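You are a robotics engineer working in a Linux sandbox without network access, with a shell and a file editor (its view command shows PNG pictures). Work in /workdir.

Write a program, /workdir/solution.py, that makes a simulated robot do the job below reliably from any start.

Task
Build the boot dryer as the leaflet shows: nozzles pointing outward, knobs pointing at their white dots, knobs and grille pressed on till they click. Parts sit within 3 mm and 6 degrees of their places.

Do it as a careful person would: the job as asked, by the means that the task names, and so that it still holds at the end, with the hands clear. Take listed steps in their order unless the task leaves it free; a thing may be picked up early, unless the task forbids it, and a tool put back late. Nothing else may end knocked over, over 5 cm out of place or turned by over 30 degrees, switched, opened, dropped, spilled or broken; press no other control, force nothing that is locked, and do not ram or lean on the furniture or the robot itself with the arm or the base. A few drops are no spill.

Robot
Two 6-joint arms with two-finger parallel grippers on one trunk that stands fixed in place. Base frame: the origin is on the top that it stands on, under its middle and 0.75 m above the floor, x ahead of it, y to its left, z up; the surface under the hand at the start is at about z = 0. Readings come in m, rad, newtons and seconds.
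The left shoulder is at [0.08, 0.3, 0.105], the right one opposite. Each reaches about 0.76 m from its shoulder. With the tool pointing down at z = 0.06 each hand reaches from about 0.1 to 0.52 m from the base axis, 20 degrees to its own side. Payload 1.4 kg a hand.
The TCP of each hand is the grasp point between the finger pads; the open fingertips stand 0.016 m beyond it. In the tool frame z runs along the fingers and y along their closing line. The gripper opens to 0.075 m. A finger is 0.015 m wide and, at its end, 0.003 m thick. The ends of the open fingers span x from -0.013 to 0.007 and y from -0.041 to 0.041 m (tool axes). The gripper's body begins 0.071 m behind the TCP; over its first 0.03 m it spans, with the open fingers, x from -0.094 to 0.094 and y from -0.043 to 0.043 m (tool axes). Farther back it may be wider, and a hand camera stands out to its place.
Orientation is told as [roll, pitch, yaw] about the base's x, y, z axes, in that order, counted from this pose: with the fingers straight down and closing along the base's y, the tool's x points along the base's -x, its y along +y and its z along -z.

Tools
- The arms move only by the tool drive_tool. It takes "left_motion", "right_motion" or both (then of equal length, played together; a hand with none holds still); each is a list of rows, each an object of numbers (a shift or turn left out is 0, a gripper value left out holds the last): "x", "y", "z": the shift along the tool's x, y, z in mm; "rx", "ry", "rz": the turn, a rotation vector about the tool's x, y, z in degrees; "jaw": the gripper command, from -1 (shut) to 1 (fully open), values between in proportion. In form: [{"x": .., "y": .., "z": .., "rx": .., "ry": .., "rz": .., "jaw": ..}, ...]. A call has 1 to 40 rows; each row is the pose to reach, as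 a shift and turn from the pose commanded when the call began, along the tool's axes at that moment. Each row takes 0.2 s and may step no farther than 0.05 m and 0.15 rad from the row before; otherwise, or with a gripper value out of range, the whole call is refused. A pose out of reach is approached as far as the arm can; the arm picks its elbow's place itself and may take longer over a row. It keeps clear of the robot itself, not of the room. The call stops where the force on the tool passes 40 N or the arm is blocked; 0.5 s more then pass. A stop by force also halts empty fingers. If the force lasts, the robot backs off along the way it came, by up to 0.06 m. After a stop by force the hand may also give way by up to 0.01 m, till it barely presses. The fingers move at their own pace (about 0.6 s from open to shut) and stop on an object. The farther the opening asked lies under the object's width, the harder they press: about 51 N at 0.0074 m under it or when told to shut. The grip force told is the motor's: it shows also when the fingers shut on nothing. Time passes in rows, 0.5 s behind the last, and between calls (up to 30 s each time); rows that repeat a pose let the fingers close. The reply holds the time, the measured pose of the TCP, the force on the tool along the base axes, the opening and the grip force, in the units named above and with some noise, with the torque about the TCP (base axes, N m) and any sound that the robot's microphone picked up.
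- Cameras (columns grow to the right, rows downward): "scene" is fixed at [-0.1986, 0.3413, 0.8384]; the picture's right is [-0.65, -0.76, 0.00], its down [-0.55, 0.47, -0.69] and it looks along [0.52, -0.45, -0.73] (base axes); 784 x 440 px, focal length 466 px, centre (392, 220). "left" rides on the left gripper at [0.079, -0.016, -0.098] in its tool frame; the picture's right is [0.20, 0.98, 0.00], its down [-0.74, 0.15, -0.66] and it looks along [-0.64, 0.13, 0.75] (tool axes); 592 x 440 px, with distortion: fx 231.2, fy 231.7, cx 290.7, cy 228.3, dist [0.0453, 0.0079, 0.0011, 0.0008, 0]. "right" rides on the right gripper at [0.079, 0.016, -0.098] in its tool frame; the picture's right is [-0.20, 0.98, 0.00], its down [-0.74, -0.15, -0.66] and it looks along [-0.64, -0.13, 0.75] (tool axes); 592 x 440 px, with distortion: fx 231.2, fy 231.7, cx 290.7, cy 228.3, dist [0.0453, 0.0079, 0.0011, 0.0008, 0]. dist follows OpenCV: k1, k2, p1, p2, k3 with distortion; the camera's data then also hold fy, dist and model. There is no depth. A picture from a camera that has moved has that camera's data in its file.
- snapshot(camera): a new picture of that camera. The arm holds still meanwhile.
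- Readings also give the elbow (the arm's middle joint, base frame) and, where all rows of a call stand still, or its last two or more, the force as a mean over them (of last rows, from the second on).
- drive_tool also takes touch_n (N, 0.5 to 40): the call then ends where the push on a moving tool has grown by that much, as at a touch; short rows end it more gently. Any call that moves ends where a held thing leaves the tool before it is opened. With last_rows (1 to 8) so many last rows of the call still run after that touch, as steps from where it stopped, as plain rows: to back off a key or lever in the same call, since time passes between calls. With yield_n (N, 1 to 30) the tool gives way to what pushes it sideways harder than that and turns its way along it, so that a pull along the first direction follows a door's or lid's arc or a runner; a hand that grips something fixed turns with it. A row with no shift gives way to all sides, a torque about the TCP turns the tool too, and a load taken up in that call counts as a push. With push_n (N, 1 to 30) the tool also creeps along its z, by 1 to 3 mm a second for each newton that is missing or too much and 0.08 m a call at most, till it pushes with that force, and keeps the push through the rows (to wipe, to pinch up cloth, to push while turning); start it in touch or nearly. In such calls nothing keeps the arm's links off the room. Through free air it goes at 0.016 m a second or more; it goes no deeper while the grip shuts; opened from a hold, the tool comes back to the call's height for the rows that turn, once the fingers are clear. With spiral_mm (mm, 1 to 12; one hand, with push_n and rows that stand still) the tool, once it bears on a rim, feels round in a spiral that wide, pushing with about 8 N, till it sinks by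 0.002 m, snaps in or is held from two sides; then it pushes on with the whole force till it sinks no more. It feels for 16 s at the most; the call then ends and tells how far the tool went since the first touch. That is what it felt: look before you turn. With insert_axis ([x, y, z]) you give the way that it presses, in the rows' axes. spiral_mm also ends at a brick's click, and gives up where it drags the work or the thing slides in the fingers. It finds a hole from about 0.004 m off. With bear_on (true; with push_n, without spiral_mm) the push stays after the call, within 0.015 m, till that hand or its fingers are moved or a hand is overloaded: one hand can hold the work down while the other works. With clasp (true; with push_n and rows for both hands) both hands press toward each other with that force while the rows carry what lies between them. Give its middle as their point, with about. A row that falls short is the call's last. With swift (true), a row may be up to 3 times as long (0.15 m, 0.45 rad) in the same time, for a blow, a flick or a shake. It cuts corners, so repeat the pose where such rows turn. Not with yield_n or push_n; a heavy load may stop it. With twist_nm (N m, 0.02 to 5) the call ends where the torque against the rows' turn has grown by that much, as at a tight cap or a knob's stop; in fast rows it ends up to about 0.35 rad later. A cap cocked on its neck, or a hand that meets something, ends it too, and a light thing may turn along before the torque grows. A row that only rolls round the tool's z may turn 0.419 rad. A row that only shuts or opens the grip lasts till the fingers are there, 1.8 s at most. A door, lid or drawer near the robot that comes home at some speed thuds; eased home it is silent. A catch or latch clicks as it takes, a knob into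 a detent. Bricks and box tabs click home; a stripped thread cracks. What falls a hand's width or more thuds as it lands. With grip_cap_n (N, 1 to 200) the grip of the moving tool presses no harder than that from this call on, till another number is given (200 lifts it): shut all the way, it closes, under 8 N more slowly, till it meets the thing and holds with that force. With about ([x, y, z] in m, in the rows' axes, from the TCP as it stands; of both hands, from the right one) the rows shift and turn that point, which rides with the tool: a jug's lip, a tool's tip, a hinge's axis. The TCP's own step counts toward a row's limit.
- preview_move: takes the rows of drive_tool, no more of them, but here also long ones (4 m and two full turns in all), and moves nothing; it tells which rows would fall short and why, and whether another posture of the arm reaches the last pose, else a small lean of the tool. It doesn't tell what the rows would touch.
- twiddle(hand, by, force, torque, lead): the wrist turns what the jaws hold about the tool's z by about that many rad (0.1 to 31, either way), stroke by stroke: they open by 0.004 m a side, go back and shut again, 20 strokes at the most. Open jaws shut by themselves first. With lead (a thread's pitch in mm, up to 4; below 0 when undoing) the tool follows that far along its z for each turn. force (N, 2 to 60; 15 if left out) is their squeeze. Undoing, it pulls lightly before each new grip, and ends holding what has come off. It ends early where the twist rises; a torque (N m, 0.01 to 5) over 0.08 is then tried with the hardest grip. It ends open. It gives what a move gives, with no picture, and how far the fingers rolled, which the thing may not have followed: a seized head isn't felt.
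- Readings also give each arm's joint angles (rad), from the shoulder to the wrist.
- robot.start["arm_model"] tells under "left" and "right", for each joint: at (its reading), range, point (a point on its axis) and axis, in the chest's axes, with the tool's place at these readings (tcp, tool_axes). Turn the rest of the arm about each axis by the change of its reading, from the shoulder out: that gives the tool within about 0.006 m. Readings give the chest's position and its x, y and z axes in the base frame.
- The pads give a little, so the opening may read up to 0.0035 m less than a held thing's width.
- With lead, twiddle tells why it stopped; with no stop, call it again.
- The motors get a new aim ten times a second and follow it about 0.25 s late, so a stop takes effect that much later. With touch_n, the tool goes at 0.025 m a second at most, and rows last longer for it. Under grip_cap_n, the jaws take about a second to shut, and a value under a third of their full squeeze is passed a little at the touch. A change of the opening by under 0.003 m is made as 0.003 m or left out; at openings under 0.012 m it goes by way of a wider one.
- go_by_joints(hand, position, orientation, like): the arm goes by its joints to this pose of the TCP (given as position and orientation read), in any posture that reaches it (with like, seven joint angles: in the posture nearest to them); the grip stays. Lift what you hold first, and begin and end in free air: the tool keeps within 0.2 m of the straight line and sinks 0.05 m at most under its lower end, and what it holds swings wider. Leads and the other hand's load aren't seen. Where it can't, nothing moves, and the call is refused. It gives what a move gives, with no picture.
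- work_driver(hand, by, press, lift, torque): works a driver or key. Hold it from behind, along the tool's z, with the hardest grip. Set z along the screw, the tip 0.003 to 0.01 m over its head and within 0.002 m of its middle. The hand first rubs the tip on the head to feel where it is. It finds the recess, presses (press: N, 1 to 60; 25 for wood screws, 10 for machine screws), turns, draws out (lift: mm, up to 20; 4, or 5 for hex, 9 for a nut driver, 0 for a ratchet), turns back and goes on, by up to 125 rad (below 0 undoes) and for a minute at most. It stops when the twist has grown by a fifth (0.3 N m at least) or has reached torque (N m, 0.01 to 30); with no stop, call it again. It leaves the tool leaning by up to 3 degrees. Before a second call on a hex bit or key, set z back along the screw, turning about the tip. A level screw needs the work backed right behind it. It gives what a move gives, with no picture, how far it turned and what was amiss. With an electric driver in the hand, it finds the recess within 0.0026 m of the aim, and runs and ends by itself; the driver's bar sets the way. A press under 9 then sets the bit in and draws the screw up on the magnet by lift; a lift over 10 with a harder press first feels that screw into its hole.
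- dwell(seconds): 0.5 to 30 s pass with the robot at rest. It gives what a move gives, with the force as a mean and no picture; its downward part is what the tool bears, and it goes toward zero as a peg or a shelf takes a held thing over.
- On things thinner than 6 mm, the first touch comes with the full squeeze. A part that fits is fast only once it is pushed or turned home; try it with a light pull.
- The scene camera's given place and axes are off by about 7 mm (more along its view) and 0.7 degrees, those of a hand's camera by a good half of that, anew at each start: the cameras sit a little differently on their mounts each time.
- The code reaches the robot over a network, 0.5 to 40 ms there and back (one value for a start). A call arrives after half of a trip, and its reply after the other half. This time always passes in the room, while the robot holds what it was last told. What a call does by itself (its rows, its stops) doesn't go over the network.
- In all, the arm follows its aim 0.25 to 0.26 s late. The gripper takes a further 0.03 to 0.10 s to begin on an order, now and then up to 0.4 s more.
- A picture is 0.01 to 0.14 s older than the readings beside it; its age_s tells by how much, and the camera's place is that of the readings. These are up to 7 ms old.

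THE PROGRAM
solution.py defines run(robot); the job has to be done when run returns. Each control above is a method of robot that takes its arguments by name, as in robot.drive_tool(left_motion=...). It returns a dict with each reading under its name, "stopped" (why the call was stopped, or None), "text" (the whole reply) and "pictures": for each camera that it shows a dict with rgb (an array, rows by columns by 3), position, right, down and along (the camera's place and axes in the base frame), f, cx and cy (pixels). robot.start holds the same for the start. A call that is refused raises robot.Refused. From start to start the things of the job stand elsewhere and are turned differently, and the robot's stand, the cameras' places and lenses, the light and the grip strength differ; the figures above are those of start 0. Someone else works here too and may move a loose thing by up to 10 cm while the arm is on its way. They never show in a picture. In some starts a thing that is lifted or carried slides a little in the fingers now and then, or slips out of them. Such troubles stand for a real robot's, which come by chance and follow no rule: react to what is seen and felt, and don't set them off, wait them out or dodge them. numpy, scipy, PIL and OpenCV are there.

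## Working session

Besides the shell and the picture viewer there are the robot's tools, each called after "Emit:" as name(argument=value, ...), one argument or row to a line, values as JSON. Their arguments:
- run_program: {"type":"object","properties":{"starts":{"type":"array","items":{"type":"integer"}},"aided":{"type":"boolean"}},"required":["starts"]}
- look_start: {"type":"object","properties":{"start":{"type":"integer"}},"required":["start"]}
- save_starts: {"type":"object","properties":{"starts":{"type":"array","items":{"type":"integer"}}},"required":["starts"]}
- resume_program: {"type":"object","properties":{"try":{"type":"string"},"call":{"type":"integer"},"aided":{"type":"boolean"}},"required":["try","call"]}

Start 0 reads:
t: 0.0
left_position: [0.3978, 0.2953, 0.1142]
left_orientation: [-0.01, 0.009, 0.008]
left_wrist_force: [0.0, 0.1, -0.6]
left_ft_torque: [0.01, -0.01, 0.02]
left_finger_gap: 0.075
left_finger_force: 0.0
left_joint angles: [0.007, 0.438, 0.0, 1.335, 1.379, 1.56, 0.014]
left_elbow: [0.1919, 0.2991, 0.344]
right_position: [0.1869, -0.6293, 0.1174]
right_orientation: [-0.003, 0.008, -0.017]
right_wrist_force: [-0.4, -0.4, -0.5]
right_ft_torque: [0.01, 0.0, -0.01]
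right_finger_gap: 0.075
right_finger_force: 0.1
right_joint angles: [-1.089, 0.387, 0.0, 1.393, 1.363, 1.581, -1.072]
right_elbow: [0.1158, -0.4059, 0.349]
chest position: [-0.0001, 0.0001, 0.1051]
chest axes: [[1.0, 0.0, 0.0], [0.0, 1.0, 0.0], [0.0, 0.0, 1.0]]
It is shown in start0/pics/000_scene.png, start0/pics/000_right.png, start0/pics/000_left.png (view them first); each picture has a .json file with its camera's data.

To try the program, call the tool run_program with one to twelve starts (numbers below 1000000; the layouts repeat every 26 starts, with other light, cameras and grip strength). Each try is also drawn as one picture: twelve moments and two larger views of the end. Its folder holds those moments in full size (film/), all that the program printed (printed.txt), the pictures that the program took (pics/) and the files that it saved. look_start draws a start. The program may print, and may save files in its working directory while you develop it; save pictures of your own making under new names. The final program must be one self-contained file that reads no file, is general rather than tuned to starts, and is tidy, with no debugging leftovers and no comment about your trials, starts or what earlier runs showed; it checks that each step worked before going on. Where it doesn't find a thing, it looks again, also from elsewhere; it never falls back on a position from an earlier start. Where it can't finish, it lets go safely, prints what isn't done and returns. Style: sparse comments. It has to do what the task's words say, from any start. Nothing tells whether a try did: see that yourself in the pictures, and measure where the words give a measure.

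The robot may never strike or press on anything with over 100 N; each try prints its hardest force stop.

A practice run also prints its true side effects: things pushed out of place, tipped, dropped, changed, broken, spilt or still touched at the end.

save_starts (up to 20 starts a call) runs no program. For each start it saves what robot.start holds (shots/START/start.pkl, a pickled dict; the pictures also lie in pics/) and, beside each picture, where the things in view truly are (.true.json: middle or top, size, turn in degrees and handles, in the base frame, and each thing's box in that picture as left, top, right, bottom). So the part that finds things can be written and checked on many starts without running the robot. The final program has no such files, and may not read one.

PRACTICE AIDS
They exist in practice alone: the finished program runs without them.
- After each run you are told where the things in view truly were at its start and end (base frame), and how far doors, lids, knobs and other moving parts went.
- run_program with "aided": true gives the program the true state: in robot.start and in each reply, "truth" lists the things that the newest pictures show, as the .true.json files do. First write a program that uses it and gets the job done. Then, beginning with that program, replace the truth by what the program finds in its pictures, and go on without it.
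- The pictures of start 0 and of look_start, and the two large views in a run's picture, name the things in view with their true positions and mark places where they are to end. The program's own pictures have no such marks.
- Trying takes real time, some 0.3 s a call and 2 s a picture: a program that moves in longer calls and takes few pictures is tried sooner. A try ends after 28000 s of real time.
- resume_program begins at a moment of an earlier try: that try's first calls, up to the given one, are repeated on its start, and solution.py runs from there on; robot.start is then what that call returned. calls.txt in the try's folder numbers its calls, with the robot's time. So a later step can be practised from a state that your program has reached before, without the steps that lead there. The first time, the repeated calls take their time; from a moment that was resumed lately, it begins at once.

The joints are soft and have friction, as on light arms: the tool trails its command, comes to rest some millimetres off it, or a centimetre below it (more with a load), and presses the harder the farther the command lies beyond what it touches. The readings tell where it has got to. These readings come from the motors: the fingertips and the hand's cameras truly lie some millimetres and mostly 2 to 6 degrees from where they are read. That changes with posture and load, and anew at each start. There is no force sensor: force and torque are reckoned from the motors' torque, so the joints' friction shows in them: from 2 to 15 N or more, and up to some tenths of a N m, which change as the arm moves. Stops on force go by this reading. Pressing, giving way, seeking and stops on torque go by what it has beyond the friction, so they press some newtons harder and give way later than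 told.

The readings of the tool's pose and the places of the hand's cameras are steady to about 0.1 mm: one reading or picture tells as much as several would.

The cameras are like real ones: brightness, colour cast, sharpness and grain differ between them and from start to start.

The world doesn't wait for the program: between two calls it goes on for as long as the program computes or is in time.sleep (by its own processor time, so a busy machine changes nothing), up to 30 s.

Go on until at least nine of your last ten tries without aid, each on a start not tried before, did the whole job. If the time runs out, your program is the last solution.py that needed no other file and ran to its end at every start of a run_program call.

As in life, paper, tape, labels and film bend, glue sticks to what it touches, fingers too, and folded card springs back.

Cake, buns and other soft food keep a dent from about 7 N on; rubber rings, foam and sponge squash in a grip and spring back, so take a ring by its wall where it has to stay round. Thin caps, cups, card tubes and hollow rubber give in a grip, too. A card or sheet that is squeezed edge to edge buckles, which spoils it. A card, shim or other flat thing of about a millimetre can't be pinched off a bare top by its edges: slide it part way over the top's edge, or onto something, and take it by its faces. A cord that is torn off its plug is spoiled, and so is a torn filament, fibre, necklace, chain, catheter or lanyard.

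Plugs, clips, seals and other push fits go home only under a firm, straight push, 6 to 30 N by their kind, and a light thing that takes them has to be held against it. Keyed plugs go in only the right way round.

```bash
cd /workdir; ls -laR . | head -50; cat start0/pics/*.json; nproc; free -g; python3 -c "import cv2,scipy,numpy;print(cv2.__version__,scipy.__version__,numpy.__version__)"; pip list 2>/dev/null
```

```text
.:
total 16
drwxr-xr-x  4 agent agent 4096 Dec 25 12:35 .
drwxr-xr-x 22 root  root  4096 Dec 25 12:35 ..
drwxr-xr-x  2 agent agent 4096 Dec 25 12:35 pics
drwxr-xr-x  3 agent agent 4096 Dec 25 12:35 start0

./pics:
total 8
drwxr-xr-x 2 agent agent 4096 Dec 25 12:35 .
drwxr-xr-x 4 agent agent 4096 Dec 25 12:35 ..

./start0:
total 12
drwxr-xr-x 3 agent agent 4096 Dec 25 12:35 .
drwxr-xr-x 4 agent agent 4096 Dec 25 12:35 ..
drwxr-xr-x 2 agent agent 4096 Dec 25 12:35 pics

./start0/pics:
total 1208
drwxr-xr-x 2 agent agent   4096 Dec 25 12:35 .
drwxr-xr-x 3 agent agent   4096 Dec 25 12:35 ..
-rw-r--r-- 1 agent agent    276 Jan  1  1970 000_left.json
-rw-r--r-- 1 agent agent 393179 Jan  1  1970 000_left.png
-rw-r--r-- 1 agent agent    277 Jan  1  1970 000_right.json
-rw-r--r-- 1 agent agent 316418 Jan  1  1970 000_right.png
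-rw-r--r-- 1 agent agent    198 Jan  1  1970 000_scene.json
-rw-r--r-- 1 agent agent 502826 Jan  1  1970 000_scene.png
{"position": [0.3204, 0.2785, 0.2126], "right": [-0.2123, 0.9772, -0.0077], "down": [0.7421, 0.1664, 0.6494], "along": [0.6358, 0.1321, -0.7605], "f": 231.2, "cx": 290.7, "cy": 228.3, "fy": 231.7, "dist": [0.0453, 0.0079, 0.0011, 0.0008, 0], "model": "radial", "age_s": 0.036}{"position": [0.1085, -0.6101, 0.2157], "right": [0.2182, 0.9759, -0.0033], "down": [0.7412, -0.1634, 0.6512], "along": [0.635, -0.1445, -0.7589], "f": 231.2, "cx": 290.7, "cy": 228.3, "fy": 231.7, "dist": [0.0453, 0.0079, 0.0011, 0.0008, 0], "model": "radial", "age_s": 0.024}{"position": [-0.1986, 0.3413, 0.8384], "right": [-0.6531, -0.7573, 0.0], "down": [-0.55, 0.4743, -0.6874], "along": [0.5206, -0.4489, -0.7263], "f": 466.4, "cx": 392.0, "cy": 220.0, "age_s": 0.087}2
               total        used        free      shared  buff/cache   available
Mem:               3           0           3           0           0           3
Swap:              0           0           0
4.12.0 1.16.1 2.3.5
```

View /workdir/start0/pics/000_scene.png

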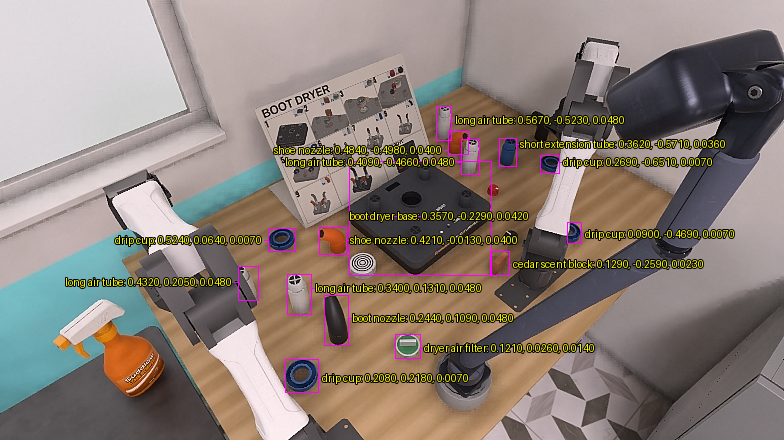

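View /workdir/start0/pics/000_left.png

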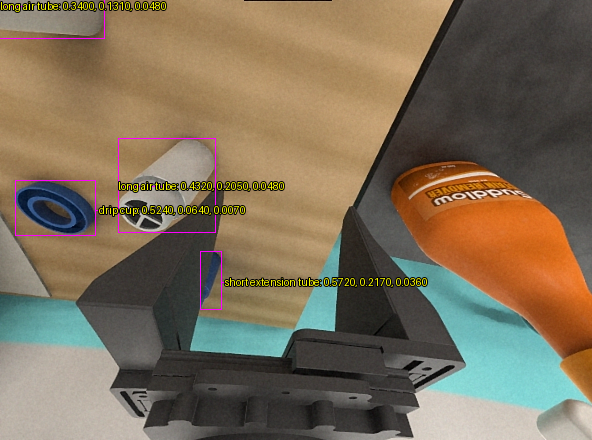

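View /workdir/start0/pics/000_right.png

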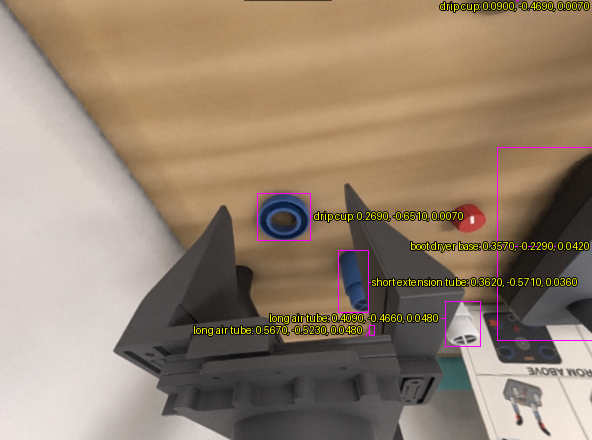

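Emit:
save_starts(
  starts=[0,1,2,3,4,5,6,7,8,9,10,11,12,13,14,15,16,17,18,19],
)

```text
shots/0: start.pkl, pics/000_scene.true.json, pics/000_right.true.json, pics/000_left.true.json
shots/1: start.pkl, pics/000_scene.true.json, pics/000_right.true.json, pics/000_left.true.json
shots/2: start.pkl, pics/000_scene.true.json, pics/000_right.true.json, pics/000_left.true.json
shots/3: start.pkl, pics/000_scene.true.json, pics/000_right.true.json, pics/000_left.true.json
shots/4: start.pkl, pics/000_scene.true.json, pics/000_right.true.json, pics/000_left.true.json
shots/5: start.pkl, pics/000_scene.true.json, pics/000_right.true.json, pics/000_left.true.json
shots/6: start.pkl, pics/000_scene.true.json, pics/000_right.true.json, pics/000_left.true.json
start 7: the simulator could not run this start; take another
shots/8: start.pkl, pics/000_scene.true.json, pics/000_right.true.json, pics/000_left.true.json
shots/9: start.pkl, pics/000_scene.true.json, pics/000_right.true.json, pics/000_left.true.json
shots/10: start.pkl, pics/000_scene.true.json, pics/000_right.true.json, pics/000_left.true.json
shots/11: start.pkl, pics/000_scene.true.json, pics/000_right.true.json, pics/000_left.true.json
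shots/12: start.pkl, pics/000_scene.true.json, pics/000_right.true.json, pics/000_left.true.json
shots/13: start.pkl, pics/000_scene.true.json, pics/000_right.true.json, pics/000_left.true.json
shots/14: start.pkl, pics/000_scene.true.json, pics/000_right.true.json, pics/000_left.true.json
shots/15: start.pkl, pics/000_scene.true.json, pics/000_right.true.json, pics/000_left.true.json
shots/16: start.pkl, pics/000_scene.true.json, pics/000_right.true.json, pics/000_left.true.json
shots/17: start.pkl, pics/000_scene.true.json, pics/000_right.true.json, pics/000_left.true.json
shots/18: start.pkl, pics/000_scene.true.json, pics/000_right.true.json, pics/000_left.true.json
shots/19: start.pkl, pics/000_scene.true.json, pics/000_right.true.json, pics/000_left.true.json
```

Emit:
save_starts(
  starts=[20,21,22,23,24,25],
)

```text
shots/20: start.pkl, pics/000_scene.true.json, pics/000_right.true.json, pics/000_left.true.json
shots/21: start.pkl, pics/000_scene.true.json, pics/000_right.true.json, pics/000_left.true.json
shots/22: start.pkl, pics/000_scene.true.json, pics/000_right.true.json, pics/000_left.true.json
shots/23: start.pkl, pics/000_scene.true.json, pics/000_right.true.json, pics/000_left.true.json
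shots/24: start.pkl, pics/000_scene.true.json, pics/000_right.true.json, pics/000_left.true.json
shots/25: start.pkl, pics/000_scene.true.json, pics/000_right.true.json, pics/000_left.true.json
```

Emit:
look_start(
  start=1,
)

```text
t: 0.0
left_position: [0.3987, 0.2946, 0.126]
left_orientation: [-0.01, 0.01, 0.003]
left_wrist_force: [0.1, -0.2, 0.2]
left_ft_torque: [0.0, -0.01, -0.03]
left_finger_gap: 0.075
left_finger_force: 0.1
left_joint angles: [0.009, 0.447, 0.0, 1.274, 1.431, 1.56, 0.012]
left_elbow: [0.1942, 0.2988, 0.343]
right_position: [0.3979, -0.2945, 0.1263]
right_orientation: [0.01, 0.012, -0.007]
right_wrist_force: [-0.2, 0.4, -1.1]
right_ft_torque: [-0.01, -0.02, 0.0]
right_finger_gap: 0.075
right_finger_force: 0.0
right_joint angles: [0.009, 0.443, 0.0, 1.278, 1.431, 1.56, 0.016]
right_elbow: [0.193, -0.2989, 0.3432]
chest position: [0.0001, 0.0, 0.105]
chest axes: [[1.0, 0.0, 0.0], [0.0, 1.0, 0.0], [0.0, 0.0, 1.0]]
pictures: runs/003_start1/pics/000_scene.png, runs/003_start1/pics/000_right.png, runs/003_start1/pics/000_left.png
```

```bash
cd /workdir; ls -R shots/0 runs; cat shots/0/pics/000_scene.true.json; echo; python3 -c "
import pickle
d=pickle.load(open('shots/0/start.pkl','rb'))
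for k,v in d.items():
    if k=='pictures':
        for c,p in v.items(): print(c,{a:(b if a!='rgb' else b.shape) for a,b in p.items()})
    else: print(k,v)
"
```

```text
runs:
003_start1

runs/003_start1:
pics

runs/003_start1/pics:
000_left.json
000_left.png
000_right.json
000_right.png
000_scene.json
000_scene.png

shots/0:
pics
start.pkl

shots/0/pics:
000_left.json
000_left.png
000_left.true.json
000_right.json
000_right.png
000_right.true.json
000_scene.json
000_scene.png
000_scene.true.json
{"time_s": 0.0, "things": [{"name": "boot dryer base", "centre": [0.357, -0.229, 0.042], "size": [0.27, 0.24, 0.084], "yaw": -88.0, "tilt": 0, "foot_top_z": [0.0, 0.084], "box": [349, 161, 491, 275]}, {"name": "dryer air filter", "centre": [0.121, 0.026, 0.014], "size": [0.048, 0.048, 0.028], "yaw": -130.0, "tilt": 0, "foot_top_z": [0.0, 0.028], "box": [395, 334, 420, 358]}, {"name": "cedar scent block", "centre": [0.129, -0.259, 0.023], "size": [0.04, 0.014, 0.045], "yaw": 92.0, "tilt": 0, "foot_top_z": [0.0, 0.045], "box": [490, 251, 509, 275]}, {"name": "drip cup", "centre": [0.208, 0.218, 0.007], "size": [0.06, 0.06, 0.014], "yaw": -92.0, "tilt": 0, "foot_top_z": [0.0, 0.014], "box": [285, 359, 318, 392]}, {"name": "long air tube", "centre": [0.432, 0.205, 0.048], "size": [0.038, 0.038, 0.095], "yaw": -117.0, "tilt": 0, "foot_top_z": [0.0, 0.095], "box": [238, 266, 258, 300]}, {"name": "shoe nozzle", "centre": [0.421, -0.013, 0.04], "size": [0.059, 0.038, 0.08], "yaw": 80.0, "tilt": 0, "foot_top_z": [0.0, 0.08], "box": [319, 227, 346, 254]}, {"name": "drip cup", "centre": [0.269, -0.651, 0.007], "size": [0.06, 0.06, 0.014], "yaw": 60.0, "tilt": 0, "foot_top_z": [0.0, 0.014], "box": [540, 155, 559, 173]}, {"name": "long air tube", "centre": [0.409, -0.466, 0.048], "size":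 [0.038, 0.038, 0.095], "yaw": -68.0, "tilt": 0, "foot_top_z": [0.0, 0.095], "box": [461, 139, 479, 174]}, {"name": "shoe nozzle", "centre": [0.484, -0.498, 0.04], "size": [0.059, 0.038, 0.08], "yaw": 174.0, "tilt": 0, "foot_top_z": [0.0, 0.08], "box": [448, 131, 468, 154]}, {"name": "drip cup", "centre": [0.524, 0.064, 0.007], "size": [0.06, 0.06, 0.014], "yaw": 167.0, "tilt": 0, "foot_top_z": [0.0, 0.014], "box": [268, 228, 295, 251]}, {"name": "long air tube", "centre": [0.34, 0.131, 0.048], "size": [0.038, 0.038, 0.095], "yaw": 154.0, "tilt": 0, "foot_top_z": [0.0, 0.095], "box": [287, 274, 311, 314]}, {"name": "short extension tube", "centre": [0.572, 0.217, 0.036], "size": [0.038, 0.038, 0.072], "yaw": -88.0, "tilt": 0, "foot_top_z": [0.0, 0.072]}, {"name": "boot nozzle", "centre": [0.244, 0.109, 0.048], "size": [0.066, 0.038, 0.095], "yaw": -22.0, "tilt": 0, "foot_top_z": [0.0, 0.095], "box": [324, 295, 348, 345]}, {"name": "drip cup", "centre": [0.09, -0.469, 0.007], "size": [0.06, 0.06, 0.014], "yaw": -89.0, "tilt": 0, "foot_top_z": [0.0, 0.014], "box": [567, 222, 581, 243]}, {"name": "long air tube", "centre": [0.567, -0.523, 0.048], "size": [0.038, 0.038, 0.095], "yaw": -8.0, "tilt": 0, "foot_top_z": [0.0, 0.095], "box": [436, 106, 451, 140]}, {"name": "short extension tube", "centre": [0.362, -0.571, 0.036], "size": [0.038, 0.038, 0.072], "yaw": -125.0, "tilt": 0, "foot_top_z": [0.0, 0.072], "box": [499, 138, 516, 166]}]}
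stopped None
text t: 0.0
left_position: [0.3978, 0.2953, 0.1142]
left_orientation: [-0.01, 0.009, 0.008]
left_wrist_force: [0.0, 0.1, -0.6]
left_ft_torque: [0.01, -0.01, 0.02]
left_finger_gap: 0.075
left_finger_force: 0.0
left_joint angles: [0.007, 0.438, 0.0, 1.335, 1.379, 1.56, 0.014]
left_elbow: [0.1919, 0.2991, 0.344]
right_position: [0.1869, -0.6293, 0.1174]
right_orientation: [-0.003, 0.008, -0.017]
right_wrist_force: [-0.4, -0.4, -0.5]
right_ft_torque: [0.01, 0.0, -0.01]
right_finger_gap: 0.075
right_finger_force: 0.1
right_joint angles: [-1.089, 0.387, 0.0, 1.393, 1.363, 1.581, -1.072]
right_elbow: [0.1158, -0.4059, 0.349]
chest position: [-0.0001, 0.0001, 0.1051]
chest axes: [[1.0, 0.0, 0.0], [0.0, 1.0, 0.0], [0.0, 0.0, 1.0]]
t 0.0
left_position [0.3978, 0.2953, 0.1142]
left_orientation [-0.01, 0.009, 0.008]
left_wrist_force [0.0, 0.1, -0.6]
left_ft_torque [0.01, -0.01, 0.02]
left_finger_gap 0.075
left_finger_force 0.0
left_joint angles [0.007, 0.438, 0.0, 1.335, 1.379, 1.56, 0.014]
left_elbow [0.1919, 0.2991, 0.344]
right_position [0.1869, -0.6293, 0.1174]
right_orientation [-0.003, 0.008, -0.017]
right_wrist_force [-0.4, -0.4, -0.5]
right_ft_torque [0.01, 0.0, -0.01]
right_finger_gap 0.075
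right_finger_force 0.1
right_joint angles [-1.089, 0.387, 0.0, 1.393, 1.363, 1.581, -1.072]
right_elbow [0.1158, -0.4059, 0.349]
chest position [-0.0001, 0.0001, 0.1051]
chest axes [[1.0, 0.0, 0.0], [0.0, 1.0, 0.0], [0.0, 0.0, 1.0]]
scene {'position': array([-0.1986,  0.3413,  0.8384]), 'right': array([-0.6531, -0.7573,  0.    ]), 'down': array([-0.55  ,  0.4743, -0.6874]), 'along': array([ 0.5206, -0.4489, -0.7263]), 'f': 466.4, 'cx': 392.0, 'cy': 220.0, 'age_s': 0.087, 'rgb': (440, 784, 3)}
right {'position': array([ 0.1085, -0.6101,  0.2157]), 'right': array([ 0.2182,  0.9759, -0.0033]), 'down': array([ 0.7412, -0.1634,  0.6512]), 'along': array([ 0.635 , -0.1445, -0.7589]), 'f': 231.2, 'cx': 290.7, 'cy': 228.3, 'fy': 231.7, 'dist': array([0.0453, 0.0079, 0.0011, 0.0008, 0.    ]), 'model': 'radial', 'age_s': 0.024, 'rgb': (440, 592, 3)}
left {'position': array([0.3204, 0.2785, 0.2126]), 'right': array([-0.2123,  0.9772, -0.0077]), 'down': array([0.7421, 0.1664, 0.6494]), 'along': array([ 0.6358,  0.1321, -0.7605]), 'f': 231.2, 'cx': 290.7, 'cy': 228.3, 'fy': 231.7, 'dist': array([0.0453, 0.0079, 0.0011, 0.0008, 0.    ]), 'model': 'radial', 'age_s': 0.036, 'rgb': (440, 592, 3)}
arm_model {'left': {'at': [0.00681, 0.43755, 0.0, 1.33448, 1.37881, 1.55945, 0.01466], 'range': [[-2.58309, 3.01942], [-1.53589, 2.05949], [0.0, 0.0], [0.03491, 3.05433], [-1.53589, 1.53589], [0.03491, 3.10669], [-2.05949, 2.05949]], 'point': [[0.06, 0.3, -0.0409], [0.08, 0.2998, 0.0], [0.08, 0.2998, 0.0], [0.1918, 0.2991, 0.2392], [0.4439, 0.2974, 0.249], [0.4827, 0.2971, 0.1747], [0.4429, 0.297, 0.1397]], 'axis': [[0.0, 0.0, -1.0], [0.0068, 1.0, 0.0], [0.0, 0.0, 0.0], [0.0068, 1.0, 0.0], [0.0068, 1.0, 0.0], [0.9999, -0.0068, -0.0091], [0.0092, 0.0113, 0.9999]], 'slides': [False, False, False,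 False, False, False, False], 'tcp': [0.3977, 0.2952, 0.0091], 'tool_axes': [[-0.9999, -0.0079, 0.0093], [-0.008, 0.9999, -0.0112], [-0.0092, -0.0113, -0.9999]]}, 'right': {'at': [-1.08891, 0.38746, 0.0, 1.3926, 1.3624, 1.58074, -1.07128], 'range': [[-2.58309, 3.01942], [-1.53589, 2.05949], [0.0, 0.0], [0.03491, 3.05433], [-1.53589, 1.53589], [0.03491, 3.10669], [-2.05949, 2.05949]], 'point': [[0.06, -0.3, -0.0409], [0.0693, -0.3177, 0.0], [0.0693, -0.3177, 0.0], [0.1155, -0.4061, 0.2445], [0.2324, -0.6295, 0.2523], [0.2506, -0.6645, 0.1782], [0.232, -0.6296, 0.143]], 'axis': [[0.0, 0.0, 1.0], [0.8861, 0.4635, 0.0], [0.0, 0.0, 0.0], [0.8861, 0.4635, 0.0], [0.8861, 0.4635, 0.0], [-0.4635, 0.8861, 0.0009], [-0.0092, -0.0038, -1.0]], 'slides': [False, False, False, False, False, False, False], 'tcp': [0.1868, -0.6293, 0.0124], 'tool_axes': [[-0.9998, 0.0175, 0.0091], [0.0175, 0.9998, -0.004], [-0.0092, -0.0038, -1.0]]}}
```

View /workdir/runs/003_start1/pics/000_scene.png

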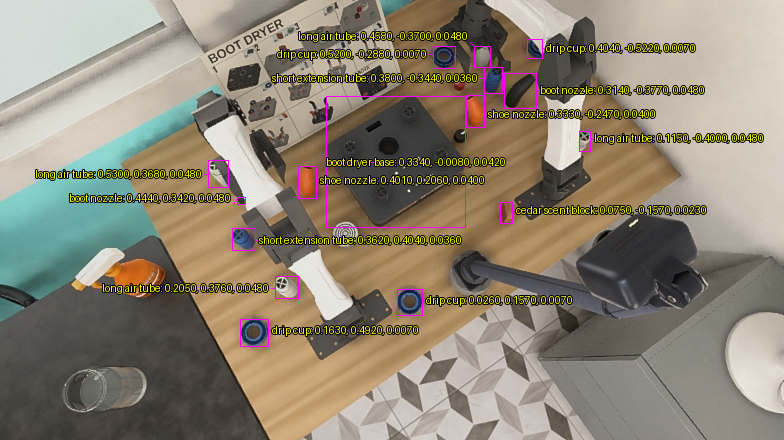

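```bash
cd /workdir; mkdir -p v; cat > /tmp/m.py <<'E'
import cv2,numpy as np,pickle,json,os
ims=[]
for s in range(26):
    if not os.path.exists(f'shots/{s}/start.pkl'): continue
    d=pickle.load(open(f'shots/{s}/start.pkl','rb'))
    im=d['pictures']['scene']['rgb'][:,:,::-1].copy()
    cv2.putText(im,str(s),(5,25),0,1,(0,0,255),2)
    ims.append(im)
    t=json.load(open(f'shots/{s}/pics/000_scene.true.json'))['things']
    p=d['pictures']['scene']
    print(s,[ (x['centre'],x['yaw']) for x in t if 'base' in x['name']],len(t),p['position'],p['f'],d['left_position'],d['right_position'])
while len(ims)%6: ims.append(ims[0]*0)
for k in range(len(ims)//6):
    g=ims[k*6:k*6+6]
    cv2.imwrite(f'v/all{k}.png',np.vstack([np.hstack(g[i*2:i*2+2]) for i in range(3)]))
E
python3 /tmp/m.py
```

```text
0 [([0.357, -0.229, 0.042], -88.0)] 16 [-0.1986  0.3413  0.8384] 466.4 [0.3978, 0.2953, 0.1142] [0.1869, -0.6293, 0.1174]
1 [([0.334, -0.008, 0.042], -90.0)] 16 [-0.0609  0.2637  1.1488] 490.6 [0.3987, 0.2946, 0.126] [0.3979, -0.2945, 0.1263]
2 [([0.296, 0.05, 0.042], -89.0)] 16 [-0.0013  0.6136  1.0165] 400.6 [0.2227, 0.5062, 0.1166] [0.3977, -0.2954, 0.1243]
3 [([0.314, 0.008, 0.042], -87.0)] 16 [-0.6206  0.8838  1.4904] 604.4 [0.3971, 0.2942, 0.1119] [0.3983, -0.2939, 0.1218]
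4 [([0.288, 0.003, 0.042], -97.0)] 16 [-0.2098  0.8667  1.1058] 604.4 [0.3972, 0.2943, 0.1138] [0.398, -0.2944, 0.1216]
5 [([0.304, 0.098, 0.042], -95.0)] 16 [0.0163 0.1139 1.1187] 604.4 [0.2124, 0.5125, 0.1198] [0.3976, -0.295, 0.1263]
6 [([0.291, -0.001, 0.042], -88.0)] 16 [-0.2617  0.6917  1.1817] 604.4 [0.3978, 0.2945, 0.1141] [0.3979, -0.2941, 0.1219]
8 [([0.299, -0.206, 0.042], -85.0)] 16 [-0.0912 -0.0172  0.6218] 303.9 [0.3973, 0.294, 0.115] [0.3983, -0.2948, 0.1219]
9 [([0.304, -0.211, 0.042], -90.0)] 16 [-0.0612  0.24    0.9486] 392.5 [0.3975, 0.2949, 0.1151] [0.1866, -0.6294, 0.1179]
10 [([0.271, -0.092, 0.042], -80.0)] 16 [ 0.0084 -0.0923  1.1636] 517.3 [0.3986, 0.2941, 0.115] [0.3981, -0.2948, 0.1225]
11 [([0.258, -0.041, 0.042], -94.0)] 16 [-0.2956  0.5206  1.1829] 604.4 [0.3972, 0.2947, 0.1145] [0.2216, -0.5073, 0.1219]
12 [([0.301, -0.188, 0.042], -96.0)] 16 [-0.2187  0.3931  0.7182] 480.0 [0.3972, 0.2945, 0.1146] [0.1739, -0.5329, 0.1219]
13 [([0.29, -0.218, 0.042], -99.0)] 16 [ 0.0274 -0.2063  1.1439] 604.4 [0.3983, 0.294, 0.1105] [0.3988, -0.2947, 0.122]
14 [([0.34, -0.091, 0.042], -92.0)] 16 [-0.0191  0.368   0.9916] 471.3 [0.3976, 0.2946, 0.1147] [0.3982, -0.2948, 0.1222]
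15 [([0.246, -0.007, 0.042], -84.0)] 16 [-0.0968 -0.0014  0.6148] 346.5 [0.3977, 0.294, 0.1123] [0.3968, -0.2945, 0.1235]
16 [([0.341, -0.088, 0.042], -81.0)] 16 [-0.1836  0.8522  0.9774] 604.4 [0.3971, 0.2938, 0.1171] [0.3974, -0.2957, 0.1229]
17 [([0.287, -0.252, 0.042], -81.0)] 16 [-0.0177  0.3639  0.9444] 463.1 [0.3977, 0.2949, 0.1135] [0.1855, -0.6277, 0.1186]
18 [([0.308, 0.089, 0.042], -87.0)] 16 [-0.0153  0.2222  1.1686] 552.2 [0.3979, 0.2953, 0.1146] [0.3976, -0.2946, 0.1224]
19 [([0.299, 0.093, 0.042], -98.0)] 16 [-0.5558  1.5181  0.7001] 604.4 [0.3984, 0.2955, 0.1201] [0.3977, -0.2944, 0.1217]
20 [([0.314, -0.082, 0.042], -93.0)] 16 [-0.1174  0.8944  0.9905] 604.4 [0.3973, 0.295, 0.1142] [0.3979, -0.2949, 0.1221]
21 [([0.285, -0.133, 0.042], -80.0)] 16 [ 0.0394 -0.2447  1.1338] 477.6 [0.3983, 0.2943, 0.1304] [0.3982, -0.2943, 0.1286]
22 [([0.311, -0.104, 0.042], -92.0)] 16 [-0.2153  0.4527  1.3152] 574.7 [0.3979, 0.2944, 0.1135] [0.3983, -0.2959, 0.1217]
23 [([0.32, -0.135, 0.042], -91.0)] 16 [-0.3144  0.6644  1.0887] 604.4 [0.3978, 0.2949, 0.1151] [0.3977, -0.2946, 0.1226]
24 [([0.298, -0.086, 0.042], -87.0)] 16 [-0.3453  1.1122  1.3085] 604.4 [0.3975, 0.2941, 0.1143] [0.3981, -0.2941, 0.1222]
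25 [([0.284, -0.079, 0.042], -87.0)] 16 [-0.1301  0.7731  1.1435] 604.4 [0.3974, 0.2944, 0.1139] [0.3978, -0.2948, 0.1216]
```

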